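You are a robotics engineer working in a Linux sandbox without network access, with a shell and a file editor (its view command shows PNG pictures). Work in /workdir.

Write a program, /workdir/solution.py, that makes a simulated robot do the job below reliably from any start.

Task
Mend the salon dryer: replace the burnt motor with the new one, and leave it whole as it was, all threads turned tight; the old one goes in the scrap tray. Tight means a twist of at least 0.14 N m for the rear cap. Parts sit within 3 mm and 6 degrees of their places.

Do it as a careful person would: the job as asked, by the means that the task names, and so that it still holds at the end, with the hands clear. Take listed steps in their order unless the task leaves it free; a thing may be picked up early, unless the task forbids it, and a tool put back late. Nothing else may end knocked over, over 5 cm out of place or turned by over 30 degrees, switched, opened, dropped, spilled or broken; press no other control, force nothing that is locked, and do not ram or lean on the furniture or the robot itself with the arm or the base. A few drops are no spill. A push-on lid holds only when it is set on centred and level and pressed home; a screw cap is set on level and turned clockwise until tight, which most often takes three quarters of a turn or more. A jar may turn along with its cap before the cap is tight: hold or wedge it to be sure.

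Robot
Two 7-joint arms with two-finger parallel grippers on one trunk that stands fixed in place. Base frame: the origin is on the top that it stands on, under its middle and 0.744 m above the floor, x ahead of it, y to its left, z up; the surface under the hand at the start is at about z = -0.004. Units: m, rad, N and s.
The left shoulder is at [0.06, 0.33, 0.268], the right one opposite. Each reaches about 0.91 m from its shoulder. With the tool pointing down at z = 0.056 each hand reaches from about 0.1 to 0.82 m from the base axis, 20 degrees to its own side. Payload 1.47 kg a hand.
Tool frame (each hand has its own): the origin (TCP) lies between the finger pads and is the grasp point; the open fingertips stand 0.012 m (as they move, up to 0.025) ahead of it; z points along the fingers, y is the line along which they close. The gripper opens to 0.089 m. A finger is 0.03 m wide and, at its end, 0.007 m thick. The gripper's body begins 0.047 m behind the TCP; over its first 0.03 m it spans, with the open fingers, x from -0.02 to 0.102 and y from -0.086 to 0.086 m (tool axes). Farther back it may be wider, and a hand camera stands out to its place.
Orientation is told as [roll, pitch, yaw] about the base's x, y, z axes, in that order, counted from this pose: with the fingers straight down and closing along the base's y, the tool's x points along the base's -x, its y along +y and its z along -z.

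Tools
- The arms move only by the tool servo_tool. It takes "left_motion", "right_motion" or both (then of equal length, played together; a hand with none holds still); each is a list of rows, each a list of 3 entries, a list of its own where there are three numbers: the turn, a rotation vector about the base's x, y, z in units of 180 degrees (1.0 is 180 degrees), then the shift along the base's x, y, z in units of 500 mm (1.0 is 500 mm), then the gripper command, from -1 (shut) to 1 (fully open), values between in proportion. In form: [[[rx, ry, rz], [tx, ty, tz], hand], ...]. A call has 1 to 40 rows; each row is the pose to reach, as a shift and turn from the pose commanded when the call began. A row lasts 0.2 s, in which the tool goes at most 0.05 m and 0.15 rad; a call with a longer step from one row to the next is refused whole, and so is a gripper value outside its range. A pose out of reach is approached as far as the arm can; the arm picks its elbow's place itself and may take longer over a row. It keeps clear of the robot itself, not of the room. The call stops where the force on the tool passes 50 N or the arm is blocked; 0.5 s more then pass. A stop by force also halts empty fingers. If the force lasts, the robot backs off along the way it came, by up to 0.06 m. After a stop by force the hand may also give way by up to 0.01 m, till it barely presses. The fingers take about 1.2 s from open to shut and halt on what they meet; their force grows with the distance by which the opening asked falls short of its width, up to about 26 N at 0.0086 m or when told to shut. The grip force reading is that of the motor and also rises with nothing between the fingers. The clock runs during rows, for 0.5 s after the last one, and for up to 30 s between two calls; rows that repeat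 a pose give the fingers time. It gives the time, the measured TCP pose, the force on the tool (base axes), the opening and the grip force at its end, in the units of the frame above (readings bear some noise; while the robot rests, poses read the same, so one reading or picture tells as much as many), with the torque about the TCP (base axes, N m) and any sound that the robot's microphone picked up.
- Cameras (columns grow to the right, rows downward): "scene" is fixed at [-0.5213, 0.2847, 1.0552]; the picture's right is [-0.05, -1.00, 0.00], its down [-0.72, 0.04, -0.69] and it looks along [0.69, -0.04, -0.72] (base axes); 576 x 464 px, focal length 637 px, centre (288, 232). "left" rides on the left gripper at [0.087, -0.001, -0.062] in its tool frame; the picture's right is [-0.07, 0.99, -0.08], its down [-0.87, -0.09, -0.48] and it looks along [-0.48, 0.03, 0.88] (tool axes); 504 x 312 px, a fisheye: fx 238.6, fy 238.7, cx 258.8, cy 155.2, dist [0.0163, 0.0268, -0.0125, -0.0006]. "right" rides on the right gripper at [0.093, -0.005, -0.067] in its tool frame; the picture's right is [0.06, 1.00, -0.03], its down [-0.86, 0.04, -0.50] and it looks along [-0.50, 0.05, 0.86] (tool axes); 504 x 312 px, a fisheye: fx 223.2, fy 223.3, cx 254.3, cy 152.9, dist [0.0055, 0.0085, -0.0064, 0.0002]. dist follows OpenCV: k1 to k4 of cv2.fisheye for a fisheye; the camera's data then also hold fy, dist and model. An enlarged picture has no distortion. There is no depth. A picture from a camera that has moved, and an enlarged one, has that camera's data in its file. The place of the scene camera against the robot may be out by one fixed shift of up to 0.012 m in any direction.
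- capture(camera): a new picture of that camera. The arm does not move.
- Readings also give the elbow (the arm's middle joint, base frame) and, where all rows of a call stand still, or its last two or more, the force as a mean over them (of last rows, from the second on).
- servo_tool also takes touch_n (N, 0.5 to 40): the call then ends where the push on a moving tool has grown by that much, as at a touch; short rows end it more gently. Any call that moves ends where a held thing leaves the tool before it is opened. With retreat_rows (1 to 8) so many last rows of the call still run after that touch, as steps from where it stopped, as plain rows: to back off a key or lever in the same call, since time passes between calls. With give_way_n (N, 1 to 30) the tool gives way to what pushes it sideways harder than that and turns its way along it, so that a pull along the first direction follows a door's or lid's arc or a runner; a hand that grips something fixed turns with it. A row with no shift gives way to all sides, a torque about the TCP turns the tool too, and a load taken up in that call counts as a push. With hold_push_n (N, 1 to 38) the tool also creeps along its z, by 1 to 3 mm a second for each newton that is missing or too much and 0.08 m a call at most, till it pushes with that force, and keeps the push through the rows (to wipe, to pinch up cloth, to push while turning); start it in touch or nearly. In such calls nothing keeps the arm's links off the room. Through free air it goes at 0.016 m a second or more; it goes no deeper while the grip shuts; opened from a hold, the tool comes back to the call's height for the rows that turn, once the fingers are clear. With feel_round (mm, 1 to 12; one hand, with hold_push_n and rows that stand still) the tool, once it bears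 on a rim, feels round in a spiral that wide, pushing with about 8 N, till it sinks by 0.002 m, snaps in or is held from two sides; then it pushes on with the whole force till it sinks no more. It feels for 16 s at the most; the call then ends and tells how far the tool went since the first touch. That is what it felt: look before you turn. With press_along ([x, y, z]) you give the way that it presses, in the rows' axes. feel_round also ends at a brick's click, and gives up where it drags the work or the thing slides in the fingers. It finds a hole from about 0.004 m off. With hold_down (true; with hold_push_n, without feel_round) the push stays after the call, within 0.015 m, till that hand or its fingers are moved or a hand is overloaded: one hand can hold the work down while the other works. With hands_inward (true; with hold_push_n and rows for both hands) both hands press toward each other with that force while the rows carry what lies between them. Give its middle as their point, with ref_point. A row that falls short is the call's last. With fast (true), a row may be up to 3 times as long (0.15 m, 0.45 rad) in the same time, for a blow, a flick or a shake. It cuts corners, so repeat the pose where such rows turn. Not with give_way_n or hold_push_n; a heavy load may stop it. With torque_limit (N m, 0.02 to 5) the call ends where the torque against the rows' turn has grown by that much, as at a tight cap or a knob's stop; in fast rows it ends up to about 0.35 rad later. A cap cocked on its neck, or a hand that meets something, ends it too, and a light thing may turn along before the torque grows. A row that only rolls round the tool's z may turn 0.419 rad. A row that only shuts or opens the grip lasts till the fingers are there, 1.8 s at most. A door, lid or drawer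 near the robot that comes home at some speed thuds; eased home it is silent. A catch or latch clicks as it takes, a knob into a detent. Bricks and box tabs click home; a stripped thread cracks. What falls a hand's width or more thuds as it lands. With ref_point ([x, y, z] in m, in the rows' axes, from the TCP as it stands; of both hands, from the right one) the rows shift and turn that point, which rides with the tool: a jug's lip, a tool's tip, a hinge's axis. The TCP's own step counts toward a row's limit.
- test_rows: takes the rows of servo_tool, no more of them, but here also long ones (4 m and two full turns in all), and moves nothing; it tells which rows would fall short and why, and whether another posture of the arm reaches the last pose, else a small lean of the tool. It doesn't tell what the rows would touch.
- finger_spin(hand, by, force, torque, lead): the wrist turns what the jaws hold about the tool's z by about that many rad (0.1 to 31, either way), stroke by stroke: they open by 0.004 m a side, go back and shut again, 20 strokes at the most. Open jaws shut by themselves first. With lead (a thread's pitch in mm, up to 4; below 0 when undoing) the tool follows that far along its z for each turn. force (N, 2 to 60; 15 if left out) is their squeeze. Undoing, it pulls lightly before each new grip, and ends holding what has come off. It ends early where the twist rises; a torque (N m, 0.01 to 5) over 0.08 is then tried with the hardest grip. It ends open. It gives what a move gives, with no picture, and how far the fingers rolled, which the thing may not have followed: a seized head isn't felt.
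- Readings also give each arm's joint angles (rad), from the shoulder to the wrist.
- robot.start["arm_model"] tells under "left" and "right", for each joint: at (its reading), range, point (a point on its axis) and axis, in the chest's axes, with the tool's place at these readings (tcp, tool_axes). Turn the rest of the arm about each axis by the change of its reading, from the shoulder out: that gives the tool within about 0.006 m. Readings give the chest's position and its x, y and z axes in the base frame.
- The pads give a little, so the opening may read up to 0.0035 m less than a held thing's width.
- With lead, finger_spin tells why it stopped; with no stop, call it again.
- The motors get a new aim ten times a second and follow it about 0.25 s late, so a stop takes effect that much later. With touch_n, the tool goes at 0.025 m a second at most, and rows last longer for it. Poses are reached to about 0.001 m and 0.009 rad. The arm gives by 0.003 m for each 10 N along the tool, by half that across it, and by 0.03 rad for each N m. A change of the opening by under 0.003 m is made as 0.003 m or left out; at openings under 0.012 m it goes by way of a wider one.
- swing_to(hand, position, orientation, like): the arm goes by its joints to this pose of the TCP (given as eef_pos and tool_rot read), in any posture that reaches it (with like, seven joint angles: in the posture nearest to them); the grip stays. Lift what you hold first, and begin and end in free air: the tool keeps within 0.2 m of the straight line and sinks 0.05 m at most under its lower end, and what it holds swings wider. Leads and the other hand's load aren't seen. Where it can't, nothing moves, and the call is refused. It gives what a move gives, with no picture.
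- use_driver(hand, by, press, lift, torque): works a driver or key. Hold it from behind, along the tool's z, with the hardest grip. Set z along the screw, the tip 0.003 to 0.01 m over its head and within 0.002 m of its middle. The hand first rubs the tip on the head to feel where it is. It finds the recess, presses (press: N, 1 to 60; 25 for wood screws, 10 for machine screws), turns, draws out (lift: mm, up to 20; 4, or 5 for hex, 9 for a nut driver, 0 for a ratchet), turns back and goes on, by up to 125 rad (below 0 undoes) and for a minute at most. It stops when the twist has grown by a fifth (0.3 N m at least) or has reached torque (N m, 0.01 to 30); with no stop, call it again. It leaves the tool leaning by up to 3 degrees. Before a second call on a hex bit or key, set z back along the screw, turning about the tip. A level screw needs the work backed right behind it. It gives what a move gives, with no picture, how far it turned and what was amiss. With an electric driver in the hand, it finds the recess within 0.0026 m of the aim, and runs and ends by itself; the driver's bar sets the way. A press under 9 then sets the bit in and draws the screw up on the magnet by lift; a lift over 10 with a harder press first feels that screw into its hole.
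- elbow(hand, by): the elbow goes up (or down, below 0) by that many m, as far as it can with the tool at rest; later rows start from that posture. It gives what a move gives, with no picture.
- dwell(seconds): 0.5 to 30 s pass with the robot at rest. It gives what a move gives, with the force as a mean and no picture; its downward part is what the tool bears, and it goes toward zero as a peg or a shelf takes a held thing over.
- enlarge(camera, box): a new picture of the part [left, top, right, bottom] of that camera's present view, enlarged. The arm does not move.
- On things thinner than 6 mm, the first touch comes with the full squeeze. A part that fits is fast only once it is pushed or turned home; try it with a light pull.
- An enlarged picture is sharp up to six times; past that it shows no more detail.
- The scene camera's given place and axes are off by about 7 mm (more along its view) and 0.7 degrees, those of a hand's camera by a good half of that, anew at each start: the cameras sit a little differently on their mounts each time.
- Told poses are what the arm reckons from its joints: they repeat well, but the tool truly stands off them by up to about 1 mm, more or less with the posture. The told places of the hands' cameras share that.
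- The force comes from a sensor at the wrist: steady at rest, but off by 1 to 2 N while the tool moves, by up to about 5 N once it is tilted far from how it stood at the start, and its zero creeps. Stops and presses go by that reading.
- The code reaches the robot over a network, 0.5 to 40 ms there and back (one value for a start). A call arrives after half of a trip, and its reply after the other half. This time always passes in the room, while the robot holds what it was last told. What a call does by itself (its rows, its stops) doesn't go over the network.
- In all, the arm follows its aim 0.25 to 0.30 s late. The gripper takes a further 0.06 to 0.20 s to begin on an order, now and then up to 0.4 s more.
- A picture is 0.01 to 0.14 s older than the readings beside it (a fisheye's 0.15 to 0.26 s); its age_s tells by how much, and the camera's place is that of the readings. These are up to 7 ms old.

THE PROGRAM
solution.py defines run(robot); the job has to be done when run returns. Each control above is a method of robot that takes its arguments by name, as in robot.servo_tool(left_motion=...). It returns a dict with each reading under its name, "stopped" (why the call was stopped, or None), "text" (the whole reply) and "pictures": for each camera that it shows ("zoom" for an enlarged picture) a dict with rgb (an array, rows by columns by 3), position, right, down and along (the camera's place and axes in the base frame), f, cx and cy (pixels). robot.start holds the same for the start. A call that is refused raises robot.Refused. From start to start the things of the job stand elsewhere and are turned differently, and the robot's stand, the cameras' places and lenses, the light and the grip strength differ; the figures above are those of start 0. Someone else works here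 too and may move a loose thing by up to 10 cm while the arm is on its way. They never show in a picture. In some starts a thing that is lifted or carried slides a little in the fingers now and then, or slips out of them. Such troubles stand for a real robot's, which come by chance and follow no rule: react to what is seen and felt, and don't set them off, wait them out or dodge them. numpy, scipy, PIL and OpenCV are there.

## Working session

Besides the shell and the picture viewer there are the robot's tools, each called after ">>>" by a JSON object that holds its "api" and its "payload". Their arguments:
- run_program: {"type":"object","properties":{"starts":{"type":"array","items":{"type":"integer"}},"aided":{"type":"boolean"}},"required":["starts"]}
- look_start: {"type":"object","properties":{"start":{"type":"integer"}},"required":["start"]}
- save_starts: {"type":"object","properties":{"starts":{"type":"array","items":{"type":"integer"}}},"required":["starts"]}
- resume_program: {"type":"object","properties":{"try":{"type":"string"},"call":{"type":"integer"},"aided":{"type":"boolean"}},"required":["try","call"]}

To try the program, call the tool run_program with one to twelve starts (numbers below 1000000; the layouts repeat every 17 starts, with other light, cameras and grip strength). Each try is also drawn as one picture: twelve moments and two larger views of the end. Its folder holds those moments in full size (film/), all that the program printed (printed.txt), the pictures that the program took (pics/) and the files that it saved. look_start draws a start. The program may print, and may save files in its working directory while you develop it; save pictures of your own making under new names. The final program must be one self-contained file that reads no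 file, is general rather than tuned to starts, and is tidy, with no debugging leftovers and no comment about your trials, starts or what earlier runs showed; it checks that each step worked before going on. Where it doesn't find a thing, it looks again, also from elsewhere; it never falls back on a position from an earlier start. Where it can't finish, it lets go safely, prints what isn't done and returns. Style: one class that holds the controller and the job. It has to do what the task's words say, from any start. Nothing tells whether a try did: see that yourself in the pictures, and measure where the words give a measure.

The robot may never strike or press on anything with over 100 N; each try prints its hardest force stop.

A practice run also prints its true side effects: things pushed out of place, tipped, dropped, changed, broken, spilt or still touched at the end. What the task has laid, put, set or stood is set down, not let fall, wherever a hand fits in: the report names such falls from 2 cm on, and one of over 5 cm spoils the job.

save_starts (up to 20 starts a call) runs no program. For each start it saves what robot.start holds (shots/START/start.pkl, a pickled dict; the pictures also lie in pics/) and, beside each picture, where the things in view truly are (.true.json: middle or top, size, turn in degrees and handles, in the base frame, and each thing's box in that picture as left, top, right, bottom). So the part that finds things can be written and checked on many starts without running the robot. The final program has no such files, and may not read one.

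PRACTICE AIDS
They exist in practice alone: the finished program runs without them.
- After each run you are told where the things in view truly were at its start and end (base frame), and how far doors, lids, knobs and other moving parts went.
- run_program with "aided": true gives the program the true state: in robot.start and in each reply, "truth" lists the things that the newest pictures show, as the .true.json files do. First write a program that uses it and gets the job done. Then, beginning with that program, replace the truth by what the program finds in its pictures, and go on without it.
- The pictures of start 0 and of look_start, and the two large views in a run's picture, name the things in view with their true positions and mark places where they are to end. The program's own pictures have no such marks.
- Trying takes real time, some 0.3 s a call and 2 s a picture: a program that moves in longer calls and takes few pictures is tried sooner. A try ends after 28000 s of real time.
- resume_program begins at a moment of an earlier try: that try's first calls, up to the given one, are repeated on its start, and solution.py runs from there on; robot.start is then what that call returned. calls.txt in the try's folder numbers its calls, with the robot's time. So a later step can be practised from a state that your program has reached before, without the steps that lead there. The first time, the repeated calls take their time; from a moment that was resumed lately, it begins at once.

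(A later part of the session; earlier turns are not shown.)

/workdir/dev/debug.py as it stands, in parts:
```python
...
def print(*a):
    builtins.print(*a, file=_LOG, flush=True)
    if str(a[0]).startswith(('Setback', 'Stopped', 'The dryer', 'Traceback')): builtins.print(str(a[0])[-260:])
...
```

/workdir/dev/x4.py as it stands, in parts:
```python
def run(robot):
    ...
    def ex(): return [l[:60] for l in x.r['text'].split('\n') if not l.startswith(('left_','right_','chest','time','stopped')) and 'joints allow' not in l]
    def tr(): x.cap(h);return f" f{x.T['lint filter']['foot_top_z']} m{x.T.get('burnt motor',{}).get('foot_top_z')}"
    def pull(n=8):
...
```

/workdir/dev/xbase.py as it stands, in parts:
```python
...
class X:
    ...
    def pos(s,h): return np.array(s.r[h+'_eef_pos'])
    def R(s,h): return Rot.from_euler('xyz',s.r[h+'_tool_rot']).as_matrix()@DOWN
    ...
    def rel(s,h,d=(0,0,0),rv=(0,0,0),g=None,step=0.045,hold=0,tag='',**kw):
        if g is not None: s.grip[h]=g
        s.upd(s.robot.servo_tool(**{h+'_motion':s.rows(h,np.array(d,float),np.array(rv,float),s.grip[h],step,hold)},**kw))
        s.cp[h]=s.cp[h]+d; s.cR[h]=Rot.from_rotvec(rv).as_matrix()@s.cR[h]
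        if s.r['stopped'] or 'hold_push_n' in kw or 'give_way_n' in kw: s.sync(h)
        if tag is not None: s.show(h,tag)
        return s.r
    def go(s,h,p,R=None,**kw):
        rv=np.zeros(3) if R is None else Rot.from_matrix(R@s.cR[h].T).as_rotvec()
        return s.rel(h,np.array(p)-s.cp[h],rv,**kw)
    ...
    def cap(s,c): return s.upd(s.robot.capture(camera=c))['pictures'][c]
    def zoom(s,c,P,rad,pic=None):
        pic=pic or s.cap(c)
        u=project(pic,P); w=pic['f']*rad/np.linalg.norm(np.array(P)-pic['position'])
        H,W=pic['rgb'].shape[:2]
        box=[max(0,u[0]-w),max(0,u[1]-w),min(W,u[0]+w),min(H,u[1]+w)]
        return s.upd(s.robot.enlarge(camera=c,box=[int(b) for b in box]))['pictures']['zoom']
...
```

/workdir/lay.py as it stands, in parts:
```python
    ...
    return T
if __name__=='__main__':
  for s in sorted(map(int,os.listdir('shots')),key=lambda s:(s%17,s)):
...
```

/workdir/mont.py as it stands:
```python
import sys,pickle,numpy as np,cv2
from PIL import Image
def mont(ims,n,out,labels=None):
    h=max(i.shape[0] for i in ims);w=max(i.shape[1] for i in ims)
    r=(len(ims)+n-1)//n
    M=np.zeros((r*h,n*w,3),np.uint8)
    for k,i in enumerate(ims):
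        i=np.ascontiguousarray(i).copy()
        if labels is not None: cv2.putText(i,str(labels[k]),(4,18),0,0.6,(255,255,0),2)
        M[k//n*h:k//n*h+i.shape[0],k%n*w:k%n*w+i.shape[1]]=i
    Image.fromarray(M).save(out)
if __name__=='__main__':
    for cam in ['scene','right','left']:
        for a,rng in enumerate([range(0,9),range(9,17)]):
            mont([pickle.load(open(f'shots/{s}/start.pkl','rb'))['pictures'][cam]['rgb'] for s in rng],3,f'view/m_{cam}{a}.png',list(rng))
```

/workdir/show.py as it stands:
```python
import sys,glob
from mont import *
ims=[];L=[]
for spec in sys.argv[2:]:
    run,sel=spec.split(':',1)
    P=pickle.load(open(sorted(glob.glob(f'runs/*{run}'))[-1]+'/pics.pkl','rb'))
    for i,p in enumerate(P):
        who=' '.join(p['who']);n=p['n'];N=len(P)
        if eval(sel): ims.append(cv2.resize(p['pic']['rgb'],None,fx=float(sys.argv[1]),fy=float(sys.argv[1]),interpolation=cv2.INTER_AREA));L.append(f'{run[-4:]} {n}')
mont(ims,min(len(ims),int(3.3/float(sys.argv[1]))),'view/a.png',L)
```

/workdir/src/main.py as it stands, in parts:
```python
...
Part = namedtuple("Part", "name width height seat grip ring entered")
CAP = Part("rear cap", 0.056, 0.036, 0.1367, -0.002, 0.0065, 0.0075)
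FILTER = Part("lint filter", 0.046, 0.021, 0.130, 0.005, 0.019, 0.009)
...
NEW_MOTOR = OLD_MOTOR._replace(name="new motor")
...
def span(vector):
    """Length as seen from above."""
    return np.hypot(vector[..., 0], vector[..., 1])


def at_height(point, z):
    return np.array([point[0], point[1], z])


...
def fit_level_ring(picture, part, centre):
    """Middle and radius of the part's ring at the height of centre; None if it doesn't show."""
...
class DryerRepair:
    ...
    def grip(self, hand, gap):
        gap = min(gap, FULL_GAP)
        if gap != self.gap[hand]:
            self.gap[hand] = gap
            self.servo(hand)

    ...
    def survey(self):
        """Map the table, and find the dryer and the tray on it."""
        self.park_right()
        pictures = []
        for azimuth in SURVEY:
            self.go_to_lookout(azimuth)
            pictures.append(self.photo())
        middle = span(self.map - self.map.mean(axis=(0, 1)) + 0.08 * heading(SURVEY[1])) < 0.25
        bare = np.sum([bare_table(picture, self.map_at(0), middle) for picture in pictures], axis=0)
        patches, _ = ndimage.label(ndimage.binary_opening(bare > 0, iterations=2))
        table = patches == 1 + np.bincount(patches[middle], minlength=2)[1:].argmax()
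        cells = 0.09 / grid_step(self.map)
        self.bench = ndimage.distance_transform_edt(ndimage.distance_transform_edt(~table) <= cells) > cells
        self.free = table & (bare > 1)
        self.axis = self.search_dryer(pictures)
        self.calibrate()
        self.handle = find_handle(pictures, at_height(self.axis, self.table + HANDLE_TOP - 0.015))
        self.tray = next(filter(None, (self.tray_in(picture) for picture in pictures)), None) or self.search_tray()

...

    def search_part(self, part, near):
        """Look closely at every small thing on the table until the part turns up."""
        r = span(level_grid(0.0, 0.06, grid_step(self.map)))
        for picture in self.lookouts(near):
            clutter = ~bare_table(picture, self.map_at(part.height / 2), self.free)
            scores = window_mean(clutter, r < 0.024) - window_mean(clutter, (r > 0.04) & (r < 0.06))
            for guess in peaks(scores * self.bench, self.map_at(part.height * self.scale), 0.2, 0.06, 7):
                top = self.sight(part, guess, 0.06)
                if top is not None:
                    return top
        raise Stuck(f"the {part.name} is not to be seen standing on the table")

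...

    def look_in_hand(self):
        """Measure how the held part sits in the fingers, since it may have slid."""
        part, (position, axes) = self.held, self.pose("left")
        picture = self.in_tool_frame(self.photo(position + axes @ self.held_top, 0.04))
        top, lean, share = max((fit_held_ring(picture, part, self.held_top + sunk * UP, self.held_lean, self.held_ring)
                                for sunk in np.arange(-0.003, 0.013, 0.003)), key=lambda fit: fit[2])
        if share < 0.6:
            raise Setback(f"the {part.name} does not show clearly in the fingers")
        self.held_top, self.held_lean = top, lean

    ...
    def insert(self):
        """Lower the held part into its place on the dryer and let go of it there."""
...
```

View /workdir/start0/pics/000_scene.png

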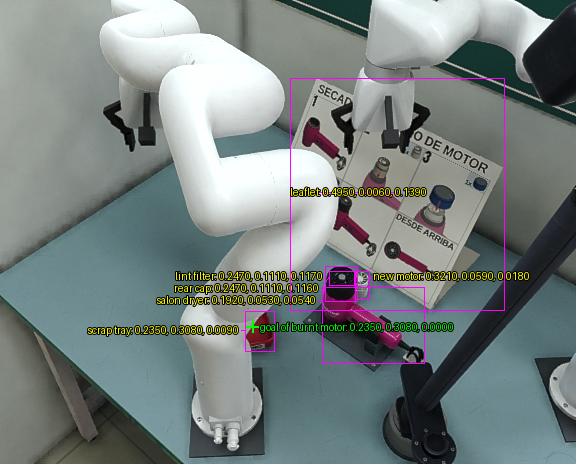

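```bash
cd /workdir && grep -n -E "CALIB|TABLE|PICKED|INHAND|Setback" runs/019_start0/log.txt | cut -c1-220 | head -14; grep -B3 -m1 INHAND runs/019_start0/log.txt | cut -c1-200; grep -B3 -m1 INHAND runs/019_start6/log.txt | cut -c1-200; sed -n 120,135p runs/019_start0/calls.txt | cut -c1-100
python - <<'E'
import json,glob,numpy as np
for s in range(17):
    T={}
    for f in glob.glob(f'shots/{s}/pics/*.true.json'):
        d=json.load(open(f)); d=d if isinstance(d,list) else d.get('things',d)
        for t in d: T[t['name']]=t
    o=f'{s:2d}'
    for n in('rear cap','new motor','scrap tray'):
        if n in T:
            c=np.array(T[n]['centre'][:2]);d=c-[0.06,0.33];o+=f'  {n[:5]} {c} r{np.hypot(*d):.3f} az{np.arctan2(d[1],d[0]):.2f}'
    print(o)
E
```

```text
18:CALIB [0.2467 0.1107 0.1346] [-0.0001  0.0007  0.      0.0015  0.     -0.0041] TRUE [0.247, 0.111, 0.116] top 0.135 tilt 0 yaw -46.0
25:TABLE -0.0038 1.012 handle -132.0 tray (array([0.2418, 0.3124, 0.0199]), np.float64(0.05824087911424419))
118:PICKED new motor [0.     0.     0.0093] 0.0 0.01644723055154897 [0.3216 0.0597 0.2067] TRUE [0.321, 0.06, 0.184] top 0.207 tilt 0 yaw -73.0
120:INHAND new motor [ 0.0013 -0.      0.0086] 0.008 [0.2474 0.1117 0.2075] TRUE [0.246, 0.11, 0.184] top 0.207 tilt 0 yaw -25.0
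124:INHAND new motor [0.0015 0.0002 0.0086] -0.012 [0.2472 0.1106 0.1681] TRUE [0.246, 0.109, 0.145] top 0.168 tilt 2 yaw -25.0
128:INHAND new motor [ 0.0014 -0.0002  0.0086] -0.011 [0.2468 0.1111 0.1683] TRUE [0.246, 0.109, 0.145] top 0.168 tilt 0 yaw -25.0
132:INHAND new motor [ 0.0015 -0.0001  0.0089] -0.037 [0.2457 0.109  0.1681] TRUE [0.244, 0.107, 0.145] top 0.168 tilt 2 yaw -25.0
155:PICKED lint filter [0.0002 0.     0.0047] 0.0 0.01860042112782139 [0.3845 0.293  0.2124] TRUE [0.384, 0.293, 0.201] top 0.212 tilt 0 yaw -153.0
157:INHAND lint filter [ 0.0014 -0.0002  0.0044] 0.009 [0.2475 0.1119 0.2114] TRUE [0.247, 0.111, 0.2] top 0.211 tilt 0 yaw -133.0
169:Setback: the lint filter does not sit in its place
  142 264.0 l rise<pick_up<fit p[321.6  59.7 216. ] r[-0.002, -0.002, 3.136] F[0.1, 0.2, -0.1] Tz-0.01 g0.0371
PICKED new motor [0.     0.     0.0093] 0.0 0.01644723055154897 [0.3216 0.0597 0.2067] TRUE [0.321, 0.06, 0.184] top 0.207 tilt 0 yaw -73.0
  143 265.7 l swing<go_over<insert p[246.6 110.7 216.3] r[-0.003, 0.0, -2.304] F[-0.2, 0.0, -0.4] Tz0.01 g0.0371
INHAND new motor [ 0.0013 -0.      0.0086] 0.008 [0.2474 0.1117 0.2075] TRUE [0.246, 0.11, 0.184] top 0.207 tilt 0 yaw -25.0
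  222 310.9 l rise<pick_up<fit p[ 36.1 108.3 209.9] r[0.0, -0.149, 1.859] F[-0.3, -0.7, -0.9] Tz-0.02 g0.0352
PICKED new motor [0.0019 0.     0.0108] 0.15 0.016335639031578503 [0.0362 0.108  0.199 ] TRUE [0.036, 0.108, 0.17] top 0.192 tilt 1 yaw 163.0
  223 312.8 l swing<go_over<insert p[322.5 160.9 210.1] r[-0.001, 0.002, -2.288] F[-0.3, -0.8, -0.9] Tz-0.01 g0.0352
INHAND new motor [ 0.0046 -0.0002  0.0208] -1.737 [0.3249 0.1642 0.1893] TRUE [0.327, 0.165, 0.17] top 0.195 tilt 7 yaw -75.0
120 241.7 s capture
121 242.9 s servo_tool
122 244.1 s swing_to
123 245.1 s dwell
124 245.1 s capture
125 246.1 s dwell
126 246.2 s enlarge
127 247.2 s dwell
128 247.2 s enlarge
129 248.2 s dwell
130 248.2 s enlarge
131 250.2 s swing_to
132 250.2 s test_rows
133 251.2 s dwell
134 251.2 s enlarge
135 256.9 s servo_tool
 0  rear  [0.247 0.111] r0.288 az-0.86  new m [0.321 0.059] r0.376 az-0.80  scrap [0.235 0.308] r0.176 az-0.13
 1  rear  [0.313 0.25 ] r0.265 az-0.31  new m [0.107 0.205] r0.134 az-1.21  scrap [0.192 0.321] r0.132 az-0.07
 2  rear  [0.322 0.18 ] r0.302 az-0.52  new m [0.233 0.208] r0.212 az-0.61  scrap [0.24  0.345] r0.181 az0.08
 3  rear  [0.356 0.145] r0.349 az-0.56  new m [0.226 0.195] r0.214 az-0.68  scrap [0.274 0.311] r0.215 az-0.09
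 4  rear  [0.347 0.214] r0.310 az-0.38  new m [0.186 0.085] r0.276 az-1.10  scrap [0.241 0.384] r0.189 az0.29
 5  rear  [0.292 0.141] r0.299 az-0.68  new m [0.076 0.135] r0.196 az-1.49  scrap [0.272 0.315] r0.213 az-0.07
 6  rear  [0.323 0.16 ] r0.313 az-0.57  new m [0.036 0.107] r0.224 az-1.68  scrap [0.267 0.302] r0.209 az-0.13
 7  rear  [0.291 0.073] r0.346 az-0.84  new m [0.327 0.182] r0.305 az-0.51  scrap [0.442 0.25 ] r0.390 az-0.21
 8  rear  [0.314 0.082] r0.355 az-0.77  new m [0.197 0.164] r0.215 az-0.88  scrap [0.389 0.249] r0.339 az-0.24
 9  rear  [0.313 0.145] r0.313 az-0.63  new m [ 0.115 -0.006] r0.340 az-1.41  scrap [0.295 0.278] r0.241 az-0.22
10  rear  [0.336 0.213] r0.300 az-0.40  new m [0.218 0.034] r0.336 az-1.08  scrap [0.266 0.431] r0.229 az0.46
11  rear  [0.323 0.078] r0.364 az-0.76  new m [0.383 0.164] r0.363 az-0.47  scrap [0.335 0.241] r0.289 az-0.31
12  rear  [0.364 0.139] r0.359 az-0.56  new m [0.277 0.29 ] r0.221 az-0.18  scrap [0.476 0.294] r0.418 az-0.09
13  rear  [0.324 0.128] r0.332 az-0.65  new m [0.015 0.188] r0.149 az-1.88  scrap [0.378 0.291] r0.320 az-0.12
14  rear  [0.248 0.055] r0.333 az-0.97  new m [ 0.353 -0.027] r0.462 az-0.88  scrap [0.314 0.257] r0.264 az-0.28
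15  rear  [0.325 0.114] r0.342 az-0.68  new m [0.104 0.1  ] r0.234 az-1.38  scrap [0.345 0.294] r0.287 az-0.13
16  rear  [0.234 0.199] r0.218 az-0.65  new m [0.012 0.199] r0.140 az-1.92  scrap [0.275 0.366] r0.218 az0.17
```

```bash
cd /workdir && cat > dev/x5.py <<'E'
def run(robot):
    x=X(robot);h='left';x.grip[h]=-1;x.grip['right']=-1;x.cap(h);x.cap('scene')
    c=x.pos(h).copy();P=[];neck=np.array([*c[:2],c[2]-0.11]);R=x.R(h)
    for off,dz in ((0,0),(0.05,0),(0.075,0),(0.06,-0.035)):
        x.go(h,c-off*R[:,0]+[0,0,dz],tag=None);robot.dwell(seconds=0.5)
        P.append(dict(pic=x.zoom(h,neck,0.045),who=['x'],n=len(P),T=dict(x.T),pose=(x.pos(h),x.R(h))))
    pickle.dump(P,open('pics.pkl','wb'))
E
cat dev/xbase.py dev/x5.py > solution.py
```

```text
(no output)
```

>>> {"api": "resume_program", "payload": {"try": "019_start0", "call": 143, "aided": true}}

```text
start 0: the program ran to its end; ended at 273 s after 18 calls; force stops 0; side effects: hd motor is still touched; picture: runs/025_start0/film.png
truly, at the start (base frame, m): new motor middle [0.321, 0.059, 0.018], turned -73.0 degrees; lint filter middle [0.247, 0.111, 0.117], turned -133.0 degrees; rear cap middle [0.247, 0.111, 0.116], turned -46.0 degrees; scrap top [0.235, 0.308, 0.0], turned -78.0 degrees; leaflet middle [0.495, 0.006, 0.139], turned -134.0 degrees; salon dryer middle [0.192, 0.053, 0.054], turned -133.0 degrees; scrap tray middle [0.235, 0.308, 0.009], turned -78.0 degrees
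truly, at the end (base frame, m): new motor middle [0.206, 0.066, 0.149], turned -25.0 degrees; lint filter middle [0.384, 0.293, 0.006], turned -154.0 degrees; rear cap middle [0.351, 0.197, 0.014], turned -42.0 degrees; burnt motor middle [0.248, 0.312, 0.022], turned 173.0 degrees; scrap top [0.235, 0.308, 0.0], turned -78.0 degrees; salon dryer middle [0.192, 0.053, 0.054], turned -133.0 degrees; scrap tray middle [0.235, 0.308, 0.009], turned -78.0 degrees; leaflet middle [0.495, 0.006, 0.139], turned -134.0 degrees
```

>>> {"api": "resume_program", "payload": {"try": "019_start6", "call": 223, "aided": true}}

```text
start 6: the program ran to its end; ended at 320 s after 18 calls; force stops 0; side effects: hd motor is still touched; picture: runs/026_start6/film.png
truly, at the start (base frame, m): new motor middle [0.036, 0.107, 0.012], turned 162.0 degrees; lint filter middle [0.323, 0.16, 0.107], turned -129.0 degrees; rear cap middle [0.323, 0.16, 0.106], turned -129.0 degrees; scrap top [0.267, 0.302, -0.005], turned -119.0 degrees; salon dryer middle [0.275, 0.101, 0.046], turned -129.0 degrees; leaflet middle [0.454, -0.052, 0.128], turned -109.0 degrees; scrap tray middle [0.267, 0.302, 0.004], turned -119.0 degrees
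truly, at the end (base frame, m): new motor middle [0.287, 0.12, 0.136], turned -75.0 degrees; lint filter middle [0.509, 0.256, 0.001], turned 173.0 degrees; rear cap middle [0.408, 0.265, 0.008], turned -128.0 degrees; burnt motor middle [0.261, 0.307, 0.016], turned 176.0 degrees; scrap top [0.267, 0.302, -0.005], turned -119.0 degrees; salon dryer middle [0.275, 0.101, 0.046], turned -129.0 degrees; leaflet middle [0.454, -0.052, 0.128], turned -109.0 degrees; scrap tray middle [0.267, 0.302, 0.004], turned -119.0 degrees
```

```bash
cd /workdir && python show.py 0.8 "025_start0:True" "026_start6:True"; grep -A12 -m1 INHAND runs/019_start6/log.txt | cut -c1-200
```

```text
INHAND new motor [ 0.0046 -0.0002  0.0208] -1.737 [0.3249 0.1642 0.1893] TRUE [0.327, 0.165, 0.17] top 0.195 tilt 7 yaw -75.0
  226 317.2 l move_clear<insert<fit p[309.7 145.6 146.8] r[-3.14, 1.406, 0.855] F[-0.8, -0.6, 0.0] Tz-0.07 g0.0352
  227 319.5 l lower<insert<fit p[310.1 146.  135.6] r[3.135, 1.426, 0.848] F[-0.4, 0.3, 4.7] Tz-0.11 g0.0352 TOUCH
  228 320.3 l insert<fit<fit_motor p[309.5 145.9 146.6] r[3.136, 1.407, 0.85] F[-0.8, -0.9, -0.1] Tz-0.04 g0.0352
Setback: the new motor does not show clearly in the fingers
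  231 322.5 l rise<go_over<reach_for p[309.3 146.2 210.5] r[3.141, 1.409, 0.855] F[-0.5, -0.2, -0.1] Tz-0.07 g0.0352
   REFUSED swing_to it found no way there; nothing moved
  233 326.1 l swing<go_over<reach_for p[406.7 364.7 210.6] r[0.0, -0.002, -2.241] F[-0.6, -1.1, -1.1] Tz-0.01 g0.0352
REACH [0.407  0.3644 0.0154] [0.8 0. ]
  237 332.9 l move_clear<put_down<put_aside p[404.6 360.7  79. ] r[0.0, -0.002, -2.241] F[-0.1, -0.5, -0.9] Tz-0.01 g0.0352
  238 336.4 l lower<put_down<put_aside p[404.1 360.6  54. ] r[0.0, -0.002, -2.241] F[-0.2, -0.1, 0.0] Tz-0.01 g0.0352 TOUCH
  239 337.6 l grip<open_round<put_down p[404.1 360.6  53.9] r[0.0, -0.002, -2.241] F[0.0, -0.1, -0.2] Tz-0.01 g0.0512
   open new motor TRUE [0.409, 0.366, 0.012] top 0.033 tilt 0 yaw -73.0
```

View /workdir/view/a.png

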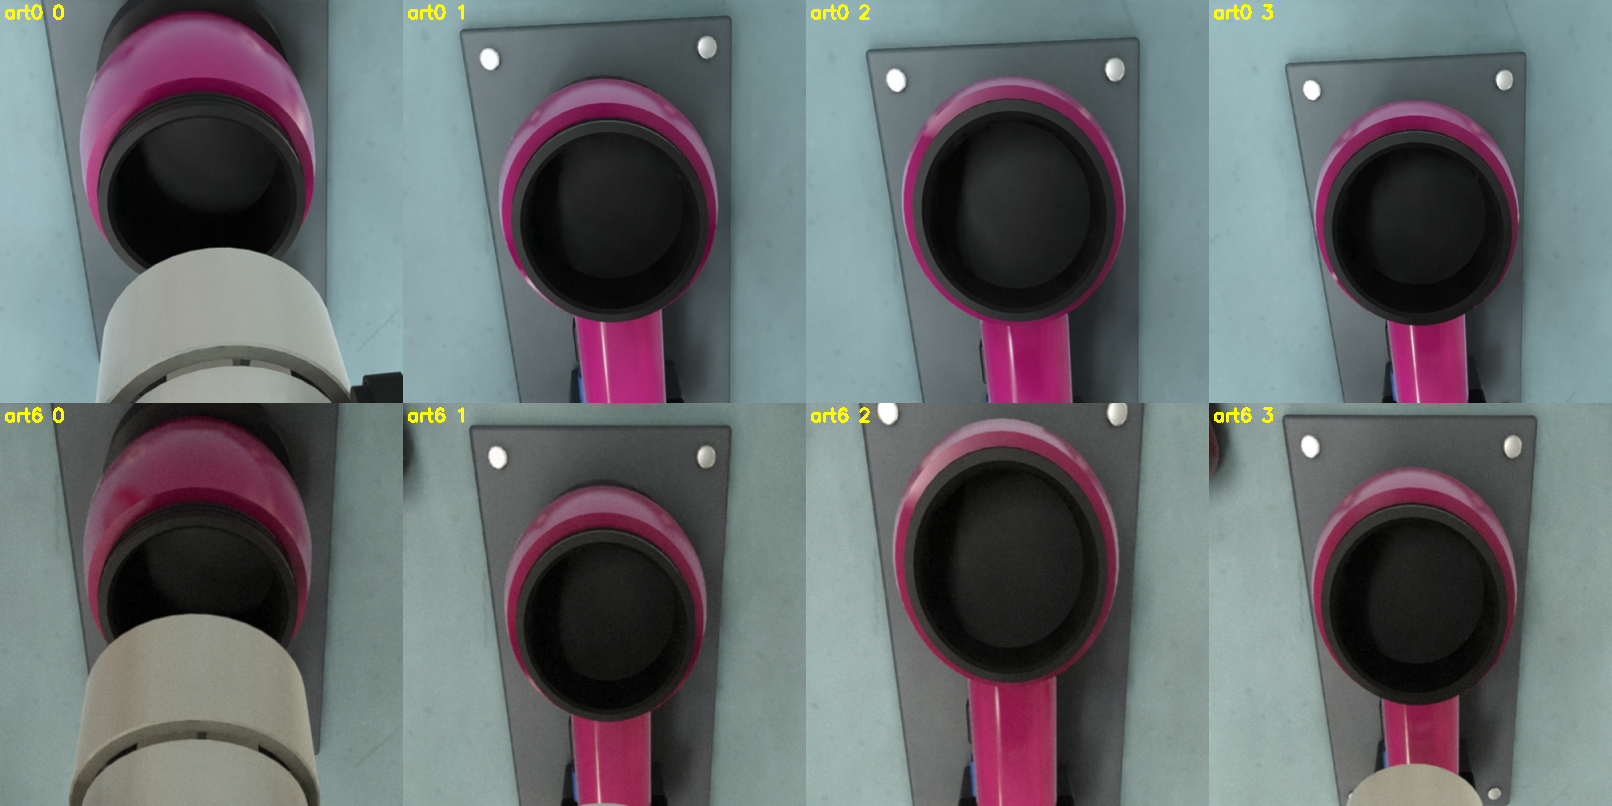

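```bash
cd /workdir && cat > dev/p5.py <<'E'
import sys,pickle,glob;sys.path.insert(0,'src')
from main import *
import main
np.set_printoptions(precision=4,suppress=True)
NECK=Part("neck",0.05,0.01,0.1095,0,0.0245,0)
old=main.shade
main.shade=lambda p,c: np.log(c[...,0]+10) if p is NECK else old(p,c)
for run,tab,sc in(('025_start0',-0.0038,1.012),('026_start6',-0.0097,0.98)):
    P=pickle.load(open(f'runs/{run}/pics.pkl','rb'))
    c=at_height(P[0]['pose'][0],tab+0.1095*sc)
    for p in P:
        r=fit_level_ring(p['pic'],NECK,c)
        print(run,c,r and (r[0],r[1]/sc),p['T']['salon dryer']['centre'],p['T']['new motor']['size'])
E
python dev/p5.py; grep TABLE runs/019_start6/log.txt; sed -n 120,140p runs/019_start0/log.txt | cut -c1-170
```

```text
025_start0 [0.2467 0.1107 0.107 ] None [0.192, 0.053, 0.054] [0.042, 0.042, 0.045]
025_start0 [0.2467 0.1107 0.107 ] (array([0.2461, 0.111 , 0.107 ]), np.float64(0.02413608348029304)) [0.192, 0.053, 0.054] [0.042, 0.042, 0.045]
025_start0 [0.2467 0.1107 0.107 ] (array([0.2459, 0.1092, 0.107 ]), np.float64(0.022901214905654693)) [0.192, 0.053, 0.054] [0.042, 0.042, 0.045]
025_start0 [0.2467 0.1107 0.107 ] None [0.192, 0.053, 0.054] [0.042, 0.042, 0.045]
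026_start6 [0.3223 0.1604 0.0976] None [0.275, 0.101, 0.046] [0.04, 0.04, 0.043]
026_start6 [0.3223 0.1604 0.0976] (array([0.3212, 0.1621, 0.0976]), np.float64(0.024426541452456395)) [0.275, 0.101, 0.046] [0.04, 0.04, 0.043]
026_start6 [0.3223 0.1604 0.0976] None [0.275, 0.101, 0.046] [0.04, 0.04, 0.043]
026_start6 [0.3223 0.1604 0.0976] (array([0.3216, 0.1616, 0.0976]), np.float64(0.024201328030920642)) [0.275, 0.101, 0.046] [0.04, 0.04, 0.043]
TABLE -0.0096 0.968 handle -131.0 tray (array([0.263 , 0.3064, 0.008 ]), np.float64(0.05458937625582477))
INHAND new motor [ 0.0013 -0.      0.0086] 0.008 [0.2474 0.1117 0.2075] TRUE [0.246, 0.11, 0.184] top 0.207 tilt 0 yaw -25.0
  146 269.0 l move_clear<insert<fit p[245.9 110.3 176.7] r[0.002, -0.007, -2.306] F[0.0, 0.0, -0.2] Tz0.01 g0.0371
  147 272.0 l lower<insert<fit p[246.5 109.8 160.6] r[0.002, -0.007, -2.306] F[0.6, 0.1, 0.6] Tz0.01 g0.0371 TOUCH
  148 272.7 l insert<fit<fit_motor p[245.9 109.8 176.8] r[0.002, -0.007, -2.306] F[0.1, 0.0, -0.5] Tz0.01 g0.0371
INHAND new motor [0.0015 0.0002 0.0086] -0.012 [0.2472 0.1106 0.1681] TRUE [0.246, 0.109, 0.145] top 0.168 tilt 2 yaw -25.0
  151 274.6 l move_clear<insert<fit p[246.  109.5 177.6] r[-0.002, 0.012, -2.306] F[0.1, 0.1, -0.5] Tz0.0 g0.0371
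  152 277.7 l lower<insert<fit p[246.4 109.3 160. ] r[0.002, 0.016, -2.305] F[0.3, 0.8, 0.5] Tz0.0 g0.0371 TOUCH
  153 278.4 l insert<fit<fit_motor p[245.9 109.7 177.2] r[0.003, 0.014, -2.305] F[0.1, 0.1, -0.4] Tz0.0 g0.0371
INHAND new motor [ 0.0014 -0.0002  0.0086] -0.011 [0.2468 0.1111 0.1683] TRUE [0.246, 0.109, 0.145] top 0.168 tilt 0 yaw -25.0
  156 280.4 l move_clear<insert<fit p[244.4 107.7 176.8] r[0.003, 0.014, -2.305] F[-0.1, 0.4, -0.6] Tz0.0 g0.0371
  157 283.4 l lower<insert<fit p[245.2 107.1 160.8] r[0.003, 0.016, -2.303] F[0.3, 0.4, 0.9] Tz0.01 g0.0371 TOUCH
  158 284.1 l insert<fit<fit_motor p[243.9 108.7 176.4] r[0.003, 0.014, -2.303] F[-0.1, 0.0, -0.7] Tz0.0 g0.0371
INHAND new motor [ 0.0015 -0.0001  0.0089] -0.037 [0.2457 0.109  0.1681] TRUE [0.244, 0.107, 0.145] top 0.168 tilt 2 yaw -25.0
  161 286.0 l move_clear<insert<fit p[247.3 110.7 177.5] r[0.0, 0.037, -2.304] F[-0.1, -0.1, -0.3] Tz0.0 g0.0371
  162 291.9 l lower<insert<fit p[247.1 110.3 131.8] r[0.0, 0.037, -2.304] F[-0.1, -0.1, 1.2] Tz-0.01 g0.0371 TOUCH
  163 293.1 l grip<open_round<insert p[247.  110.4 131.7] r[0.0, 0.037, -2.304] F[-0.1, 0.2, 0.4] Tz0.01 g0.0533
   open new motor TRUE [0.247, 0.11, 0.1] top 0.123 tilt 0 yaw -25.0
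  164 294.0 l insert<fit<fit_motor p[247.  110.2 182.3] r[0.004, 0.037, -2.304] F[0.1, 0.0, 0.1] Tz0.01 g0.0533
  165 294.8 l swing<fit<fit_motor p[246.2 110.5 182. ] r[-0.002, 0.005, -2.303] F[-0.3, 0.1, 0.2] Tz0.0 g0.0533
  166 296.2 l grip<fit<fit_motor p[246.2 110.6 181.9] r[0.004, -0.002, -2.304] F[0.0, 0.0, 0.3] Tz0.0 g0.022
  167 301.6 l lower<fit<fit_motor p[247.5 110.  147.2] r[0.0, 0.0, -2.304] F[0.3, 0.2, 0.8] Tz0.0 g0.022 TOUCH
```

```bash
cd /workdir && cat > dev/p6.py <<'E'
import sys,pickle,glob;sys.path.insert(0,'src')
from main import *
import main,types
for nm in('solution','__main__'):
    sys.modules.setdefault(nm,types.ModuleType(nm)).Part=Part
np.set_printoptions(precision=1,suppress=True,linewidth=200)
for run in sorted(glob.glob(sys.argv[1])):
    P=pickle.load(open(f'{run}/pics.pkl','rb'));o=run[-8:]
    for p in P:
        if not p['args'] or not ('pick_up' in p['who'] or 'look_in_hand' in p['who'] or 'calibrate' in p['who']) or 'search_part' in p['who']: continue
        g=p['args'][0]
        for part in (NEW_MOTOR,FILTER,CAP):
            t=p['T'].get(part.name)
            if t is None or span(np.array(t['centre'])-g)>0.02 or abs(t['foot_top_z'][1]-g[2])>0.005: continue
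            pos,ax=p['pose']
            r=fit_level_ring(p['pic'],part,g)
            if r: 
                e=(r[0]-t['centre'])*[1,1,0]@ax*1000
                o+=f"\n  {part.name[:4]} {p['who'][-2][:6]}/{p['who'][-1][:6]} h{(pos[2]-g[2])*1000:.0f} dz{(g[2]-t['foot_top_z'][1])*1000:.1f} e{e[:2]} r{r[1]*1000:.2f}"
    print(o)
E
python dev/p6.py 'runs/019_start[045]'
```

```text
9_start0
  rear calibr/view h170 dz1.7 e[0.9 0.4] r6.32
  rear calibr/view h60 dz1.7 e[ 3.  -0.3] r6.18
  rear calibr/view h60 dz1.7 e[2.8 0.4] r6.17
  rear calibr/view h18 dz-0.4 e[3.1 0.4] r6.13
  new  pick_u/sight h175 dz-0.3 e[ 0.6 -0.3] r16.60
  new  pick_u/sight h50 dz-0.3 e[ 0.5 -0.1] r16.66
  new  fit/pick_u h9 dz-0.3 e[ 1.4 -0.1] r16.45
  new  insert/look_i h9 dz0.0 e[ 1.8 -0.1] r16.45
  new  insert/look_i h9 dz0.2 e[ 2.  -0.3] r16.67
  new  insert/look_i h8 dz0.6 e[ 2.4 -0.8] r16.35
  new  insert/look_i h9 dz-0.1 e[ 2.3 -0.2] r16.76
  lint pick_u/sight h199 dz0.5 e[0.4 0.4] r19.21
  lint pick_u/sight h50 dz0.5 e[0.3 0.1] r18.88
  lint fit/pick_u h5 dz0.5 e[1.  0.3] r18.60
  lint insert/look_i h5 dz-0.0 e[ 0.5 -0.3] r18.60
9_start4
  new  pick_u/sight h176 dz1.0 e[ 0.8 -0.6] r16.61
  new  pick_u/sight h50 dz1.0 e[ 0.5 -0.6] r16.80
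  new  fit/pick_u h9 dz1.0 e[ 0.6 -0.8] r16.78
  new  pick_u/sight h176 dz1.0 e[ 1.1 -0.1] r16.60
  new  pick_u/sight h50 dz1.0 e[ 0.8 -0.1] r16.77
  new  fit/pick_u h9 dz0.0 e[1.  0.2] r16.75
  new  insert/look_i h9 dz0.5 e[ 0.  -0.1] r16.86
  lint pick_u/sight h199 dz1.0 e[ 0.9 -0.4] r19.03
  lint pick_u/sight h50 dz1.0 e[ 0.3 -0.4] r18.94
  lint fit/pick_u h5 dz1.0 e[-0.  -0.4] r19.04
  lint insert/look_i h5 dz0.2 e[-1.4  0.1] r19.34
  rear pick_u/sight h184 dz1.0 e[ 0.4 -0.2] r6.80
  rear pick_u/sight h50 dz1.0 e[-0.1 -0.2] r6.48
  rear fit_ca/pick_u h-2 dz1.0 e[-0.3 -0.1] r6.49
  rear insert/look_i h-2 dz0.6 e[-0.9 -0.3] r6.51
9_start5
  rear calibr/view h170 dz2.7 e[2.5 4.8] r6.50
  rear calibr/view h60 dz2.7 e[2.7 4.5] r6.48
  rear calibr/view h18 dz0.4 e[1.3 4.8] r6.61
  new  pick_u/sight h176 dz0.3 e[ 0.6 -0.4] r16.60
  new  pick_u/sight h50 dz0.3 e[ 1.4 -0.1] r16.88
  new  fit/pick_u h11 dz0.3 e[ 1.6 -0.3] r16.75
  lint pick_u/sight h199 dz0.9 e[-0.1  0.2] r19.50
  lint pick_u/sight h50 dz0.9 e[0.2 0.3] r19.20
  lint fit/pick_u h5 dz0.9 e[ 1.1 -0.3] r19.10
  lint insert/look_i h5 dz0.6 e[-0.9 -0.1] r19.28
  rear pick_u/sight h183 dz1.2 e[-0.2  0.1] r7.27
  rear pick_u/sight h50 dz1.2 e[-0.   0.3] r6.59
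  rear fit_ca/pick_u h-2 dz1.2 e[0. 0.] r6.62
  rear insert/look_i h-2 dz-0.0 e[ 0.3 -0.4] r6.65
```

```bash
cd /workdir && cat > dev/x6.py <<'E'
def run(robot):
    x=X(robot);h='left';x.grip[h]=-1;x.grip['right']=-1;x.cap(h)
    c=np.array([0.2471,0.1105,0.166]);R=x.R(h);o=[]
    def ft(): return np.array(x.r['left_ft_force']),np.array(x.r['left_ft_torque'])
    def tr(): x.cap(h);t=x.T['new motor'];d=x.T['salon dryer'];return f" m{t['centre']} {t['tilt']} d{d['centre']} {d['tilt']}"
    def ex(): return [l[:200] for l in x.r['text'].split('\n') if not l.startswith(('left_','right_','chest','time')) and 'joints allow' not in l]
    for r in (0.0008,0.0014,0.0025):
      for a in (0,90,180,270):
        off=r*np.array([np.cos(np.radians(a)),np.sin(np.radians(a)),0])
        x.go(h,c+off,R,hold=3,tag=None);f0,t0=ft();p0=x.pos(h)
        x.rel(h,(0,0,-0.012),touch_n=4,step=0.001,tag=None);z=x.pos(h)[2]
        x.rel(h,(0,0,-0.0012),hold=4,tag=None);f,t=ft();f-=f0;t=t-t0-np.cross([0,0,-0.053],f)
        o.append(f"{r} {a} at {np.round((p0-c)[:2]*1000,1)} z{z:.4f} f{f} lever {np.round(np.cross([0,0,1],t)[:2]/max(f[2],.1)*1000)}"+tr())
        x.rel(h,(0,0,0.166-x.cp[h][2]),step=0.003,tag=None)
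    for r in (0.002,0.0035):
      for a in (0,90,180,270):
        off=r*np.array([np.cos(np.radians(a)),np.sin(np.radians(a)),0])
        x.go(h,c+off,R,tag=None);x.rel(h,(0,0,-0.012),touch_n=4,step=0.001,tag=None);t0=x.r['time']
        x.rel(h,hold=2,hold_push_n=12,feel_round=5,tag=None)
        o.append(f"FEEL {r} {a} dt {x.r['time']-t0:.1f} p{np.round((x.pos(h)-c)*1000,1)} F{x.r['left_ft_force']} {ex()}"+tr())
        x.rel(h,(0,0,0.166-x.cp[h][2]),step=0.003,tag=None)
    open('log.txt','w').write('\n'.join(o)+'\n')
E
cat dev/xbase.py dev/x6.py > solution.py
```

```text
(no output)
```

>>> {"api": "resume_program", "payload": {"try": "019_start0", "call": 143, "aided": true}}

```text
start 0: the program ran to its end; ended at 476 s after 101 calls; force stops 0; side effects: hd motor is still touched; picture: runs/027_start0/film.png
truly, at the start (base frame, m): new motor middle [0.321, 0.059, 0.018], turned -73.0 degrees; lint filter middle [0.247, 0.111, 0.117], turned -133.0 degrees; rear cap middle [0.247, 0.111, 0.116], turned -46.0 degrees; scrap top [0.235, 0.308, 0.0], turned -78.0 degrees; leaflet middle [0.495, 0.006, 0.139], turned -134.0 degrees; salon dryer middle [0.192, 0.053, 0.054], turned -133.0 degrees; scrap tray middle [0.235, 0.308, 0.009], turned -78.0 degrees
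truly, at the end (base frame, m): new motor middle [0.247, 0.107, 0.136], turned -29.0 degrees; lint filter middle [0.384, 0.293, 0.006], turned -154.0 degrees; rear cap middle [0.351, 0.197, 0.014], turned -42.0 degrees; burnt motor middle [0.248, 0.312, 0.022], turned 173.0 degrees; scrap top [0.235, 0.308, 0.0], turned -78.0 degrees; salon dryer middle [0.198, 0.058, 0.06], turned -135.0 degrees; scrap tray middle [0.235, 0.308, 0.009], turned -78.0 degrees; leaflet middle [0.495, 0.006, 0.139], turned -134.0 degrees
```

```bash
cd /workdir && cat runs/027_start0/log.txt
```

```text
0.0008 0 at [1.  0.3] z0.1587 f[-0.3  0.2  1.3] lever [12. 30.] m[0.248, 0.11, 0.126] 0 d[0.192, 0.053, 0.054] 0
0.0008 90 at [-0.2  0.4] z0.1587 f[ 0.1 -0.1  1.7] lever [ -9. -15.] m[0.247, 0.111, 0.126] 0 d[0.192, 0.053, 0.054] 0
0.0008 180 at [-0.6  0.4] z0.1590 f[0.2 1.  3.2] lever [ 15. -17.] m[0.246, 0.11, 0.127] 0 d[0.191, 0.052, 0.054] 0
0.0008 270 at [-1.  -0.2] z0.1594 f[1.7 1.6 2.9] lever [-17.   5.] m[0.246, 0.109, 0.128] 0 d[0.191, 0.052, 0.054] 0
0.0014 0 at [ 1.1 -0.3] z0.1554 f[-0.5  0.7  2.6] lever [22. -7.] m[0.247, 0.11, 0.122] 0 d[0.191, 0.053, 0.054] 0
0.0014 90 at [-0.9  0.6] z0.1553 f[0.3 0.2 3.7] lever [17.  8.] m[0.247, 0.111, 0.122] 0 d[0.191, 0.053, 0.054] 0
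0.0014 180 at [-1.8 -0.4] z0.1597 f[1.9 1.7 2.9] lever [ -7. -21.] m[0.245, 0.11, 0.128] 0 d[0.191, 0.052, 0.054] 0
0.0014 270 at [-0.9 -1.7] z0.1595 f[0.8 1.6 3.4] lever [ -7. -31.] m[0.247, 0.109, 0.128] 0 d[0.191, 0.052, 0.054] 0
0.0025 0 at [ 1.6 -0.6] z0.1554 f[-0.8  0.6  2.7] lever [1. 7.] m[0.248, 0.11, 0.122] 0 d[0.191, 0.053, 0.054] 0
0.0025 90 at [-1.   2.2] z0.1555 f[ 0.4 -0.5  3. ] lever [ -4. -11.] m[0.246, 0.112, 0.122] 0 d[0.192, 0.053, 0.054] 0
0.0025 180 at [-3.2 -0.6] z0.1611 f[-0.2  0.8  3.3] lever [ -3. -16.] m[0.244, 0.109, 0.129] 0 d[0.192, 0.053, 0.054] 0
0.0025 270 at [-0.2 -2.3] z0.1612 f[ 1.  -0.7  3.6] lever [ 2. 16.] m[0.247, 0.107, 0.13] 0 d[0.192, 0.053, 0.054] 0
FEEL 0.002 0 dt 21.4 p[  4.6   7.9 -33.2] F[-4.4, -4.2, 9.6] ['the left tool went since the first touch: [0.0028, 0.0078, 0.0009]'] m[0.251, 0.117, 0.101] 3 d[0.195, 0.055, 0.06] 4
FEEL 0.002 90 dt 4.2 p[  0.2   2.  -34.5] F[-0.4, -0.5, 1.5] ['the left tool went since the first touch: [0.0004, -0.0026, -0.0125]', 'stopped in row 3 (left hand): it sank and bears again, or is held from two sides; the commanded pose is now the measured one'] m[0.247, 0.112, 0.1] 1 d[0.192, 0.053, 0.054] 0
FEEL 0.002 180 dt 7.8 p[  0.4   0.6 -34.3] F[-0.4, -0.4, 1.6] ['the left tool went since the first touch: [0.0013, 0.001, -0.0283]', 'stopped in row 3 (left hand): it sank and bears again, or is held from two sides; the commanded pose is now the measured one'] m[0.247, 0.111, 0.101] 2 d[0.192, 0.052, 0.054] 0
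FEEL 0.002 270 dt 9.4 p[  0.9   0.9 -34.3] F[-1.2, -0.3, 1.7] ['the left tool went since the first touch: [-0.0002, 0.0042, -0.028]', 'stopped in row 3 (left hand): it sank and bears again, or is held from two sides; the commanded pose is now the measured one'] m[0.248, 0.111, 0.101] 3 d[0.192, 0.053, 0.054] 0
FEEL 0.0035 0 dt 17.2 p[  3.    0.4 -13.6] F[-0.6, 1.3, 4.3] ['the left tool went since the first touch: [-0.0011, 0.001, -0.0017]'] m[0.251, 0.111, 0.122] 6 d[0.199, 0.06, 0.062] 8
FEEL 0.0035 90 dt 17.1 p[ -4.5  -0.4 -14.2] F[2.1, -0.7, 4.1] ['the left tool went since the first touch: [-0.0051, -0.0031, -0.0033]'] m[0.244, 0.11, 0.121] 7 d[0.196, 0.057, 0.059] 10
FEEL 0.0035 180 dt 3.4 p[ -3.2   0.  -14. ] F[-0.9, -0.5, -0.8] ['the left tool went since the first touch: [-0.0002, -0.0001, -0.0101]', 'stopped in row 3 (left hand): it sank and bears again, or is held from two sides; the commanded pose is now the measured one'] m[0.245, 0.111, 0.121] 7 d[0.197, 0.058, 0.06] 10
FEEL 0.0035 270 dt 4.2 p[ -0.8  -3.6 -14.2] F[-0.9, 0.3, -1.8] ['the left tool went since the first touch: [-0.0016, 0.0002, -0.0098]', 'stopped in row 3 (left hand): it sank and bears again, or is held from two sides; the commanded pose is now the measured one'] m[0.247, 0.108, 0.121] 7 d[0.197, 0.057, 0.059] 10
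```

```bash
cd /workdir && cat > dev/p7.py <<'E'
import sys,pickle,glob;sys.path.insert(0,'src')
from main import *
for run in sorted(glob.glob(sys.argv[1])):
    P=pickle.load(open(f'{run}/pics.pkl','rb'));o=run[-8:];last=None
    for p in P:
        t=p['T'].get('salon dryer')
        if not t: continue
        v=np.r_[np.array(t['centre'])*1000,t['yaw'],t['tilt']].round().astype(int)
        if last is None: first=v
        elif (v!=last).any(): o+=f" | {p['n']} {p['who'][-3][:8]}/{p['who'][-2][:8]}/{p['who'][-1][:5]} {v-first}"
        last=v
    print(o)
E
python dev/p7.py 'runs/01[89]_start*'; grep -h -E "FELT|CALIB" runs/019_start[0456]/log.txt | cut -c1-150; grep -A6 -m1 "r swing<hold" runs/019_start0/log.txt | cut -c1-170
```

```text
8_start3 | 69 remove_c/put_asid/free_ [-1  0  0  0  0] | 92 remove_f/put_asid/free_ [0 0 0 0 0] | 153 fit_moto/fit/sight [-1  0  0  0  0] | 180 fit_filt/fit/sight [-1  0  0 -1  0]
9_start0 | 69 remove_c/put_asid/free_ [ 0 -1  0  0  0] | 92 remove_f/put_asid/free_ [ 0  0 -1  0  0] | 112 run/attempt/scrap [0 0 0 0 0] | 155 fit/insert/look_ [ 0 -1  0  0  0] | 170 fit_moto/fit/sight [-1  0  0 -1  0]
9_start1 | 93 remove_f/put_asid/free_ [1 1 0 0 0] | 113 run/attempt/scrap [0 0 0 0 0]
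_start13
9_start2 | 70 remove_c/put_asid/free_ [ 1 -1  0  1  0] | 93 remove_f/put_asid/free_ [1 0 0 1 0]
9_start4 | 92 remove_f/put_asid/free_ [0 1 0 0 0] | 189 fit_moto/fit/sight [ 0  0  0 -1  0] | 216 fit_filt/fit/sight [-1  0  0 -1  0]
9_start5 | 69 remove_c/put_asid/free_ [ 0 -1  0  0  0] | 92 remove_f/put_asid/free_ [0 0 0 0 0] | 112 run/attempt/scrap [ 0  0  0 -1  0] | 187 fit_moto/fit/sight [-1 -1  0 -1  0]
9_start6 | 230 fit/insert/look_ [ 0 -1  0  0  0] | 265 fit_moto/fit/sight [-1 -1  0  0  0] | 292 fit_filt/fit/sight [ 0 -1  0  0  0]
9_start9 | 92 remove_f/put_asid/free_ [0 1 0 0 0]
CALIB [0.2467 0.1107 0.1346] [-0.0001  0.0007  0.      0.0015  0.     -0.0041] TRUE [0.247, 0.111, 0.116] top 0.135 tilt 0 yaw -46.0
FELT rear cap [0.2467 0.1107 0.1347] [0.2467 0.1107 0.1346] TRUE [0.247, 0.111, 0.116] top 0.135 tilt 0 yaw -46.0
FELT lint filter [0.2467 0.1107 0.1282] [0.2467 0.1107 0.1278] TRUE [0.247, 0.112, 0.117] top 0.128 tilt 0 yaw -133.0
FELT burnt motor [0.2467 0.1107 0.1224] [0.2467 0.1107 0.1217] 
CALIB [0.3474 0.2139 0.1288] [-0.001  -0.0028  0.      0.     -0.0039 -0.0009] TRUE [0.347, 0.214, 0.11] top 0.128 tilt 0 yaw 43.0
FELT rear cap [0.3474 0.2139 0.1288] [0.3474 0.2139 0.1288] TRUE [0.347, 0.214, 0.11] top 0.128 tilt 0 yaw 43.0
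FELT lint filter [0.3474 0.2139 0.1217] [0.3474 0.2139 0.1221] TRUE [0.348, 0.215, 0.111] top 0.121 tilt 0 yaw -90.0
FELT burnt motor [0.3474 0.2139 0.1164] [0.3474 0.2139 0.1161] TRUE [0.348, 0.215, 0.094] top 0.116 tilt 0 yaw -90.0
CALIB [0.2918 0.1403 0.1344] [-0.0001 -0.0039  0.     -0.0002 -0.0039 -0.0005] TRUE [0.292, 0.141, 0.116] top 0.134 tilt 0 yaw -12.0
FELT rear cap [0.2918 0.1403 0.1346] [0.2918 0.1403 0.1344] TRUE [0.292, 0.14, 0.116] top 0.134 tilt 0 yaw -13.0
FELT lint filter [0.2918 0.1403 0.1273] [0.2918 0.1403 0.1276] TRUE [0.292, 0.141, 0.117] top 0.127 tilt 0 yaw -130.0
FELT burnt motor [0.2918 0.1403 0.1217] [0.2918 0.1403 0.1215] TRUE [0.292, 0.141, 0.099] top 0.122 tilt 0 yaw -131.0
CALIB [0.3224 0.1608 0.1227] [-0.004   0.0059  0.      0.0012  0.001  -0.0013] TRUE [0.323, 0.16, 0.106] top 0.123 tilt 0 yaw -129.0
FELT rear cap [0.3224 0.1608 0.123 ] [0.3224 0.1608 0.1227] TRUE [0.323, 0.16, 0.106] top 0.123 tilt 0 yaw -129.0
FELT lint filter [0.3224 0.1608 0.117 ] [0.3224 0.1608 0.1162] TRUE [0.323, 0.161, 0.107] top 0.117 tilt 0 yaw -129.0
FELT burnt motor [0.3224 0.1608 0.1117] [0.3224 0.1608 0.1104] TRUE [0.324, 0.161, 0.09] top 0.112 tilt 0 yaw -129.0
  75 143.0 r swing<hold_dryer<pull_out p[191.9  45.3 393.6] r[0.449, 0.0, -0.471] F[0.0, 0.0, -0.2] Tz0.0 g0.0
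  76 154.8 r move_clear<hold_dryer<pull_out p[191.9  45.5 113.8] r[0.449, 0.0, -0.471] F[-0.2, 0.2, -0.2] Tz-0.02 g0.0
  77 157.5 r lower<hold_dryer<pull_out p[191.6  45.8  97.2] r[0.449, 0.0, -0.471] F[0.0, -0.1, -0.3] Tz0.0 g0.0 TOUCH
  78 159.8 r hold_dryer<pull_out<remove_filter p[191.8  47.   97.1] r[0.456, 0.0, -0.471] F[-1.2, -0.1, 6.2] Tz-0.04 g0.0
  79 162.2 l swing<go_over<top_on_dryer p[246.5 111.3 216. ] r[-0.005, 0.002, -2.304] F[0.0, 0.1, 0.1] Tz0.01 g0.0727
  80 164.3 l move_clear<top_on_dryer<pull_out p[246.8 110.7 178. ] r[-0.005, 0.002, -2.304] F[0.0, 0.1, 0.3] Tz0.01 g0.0727
  81 166.0 l grip<feel_top<top_on_dryer p[246.7 111.2 177.6] r[-0.002, -0.003, -2.304] F[0.0, 0.0, 0.3] Tz0.01 g0.0
```

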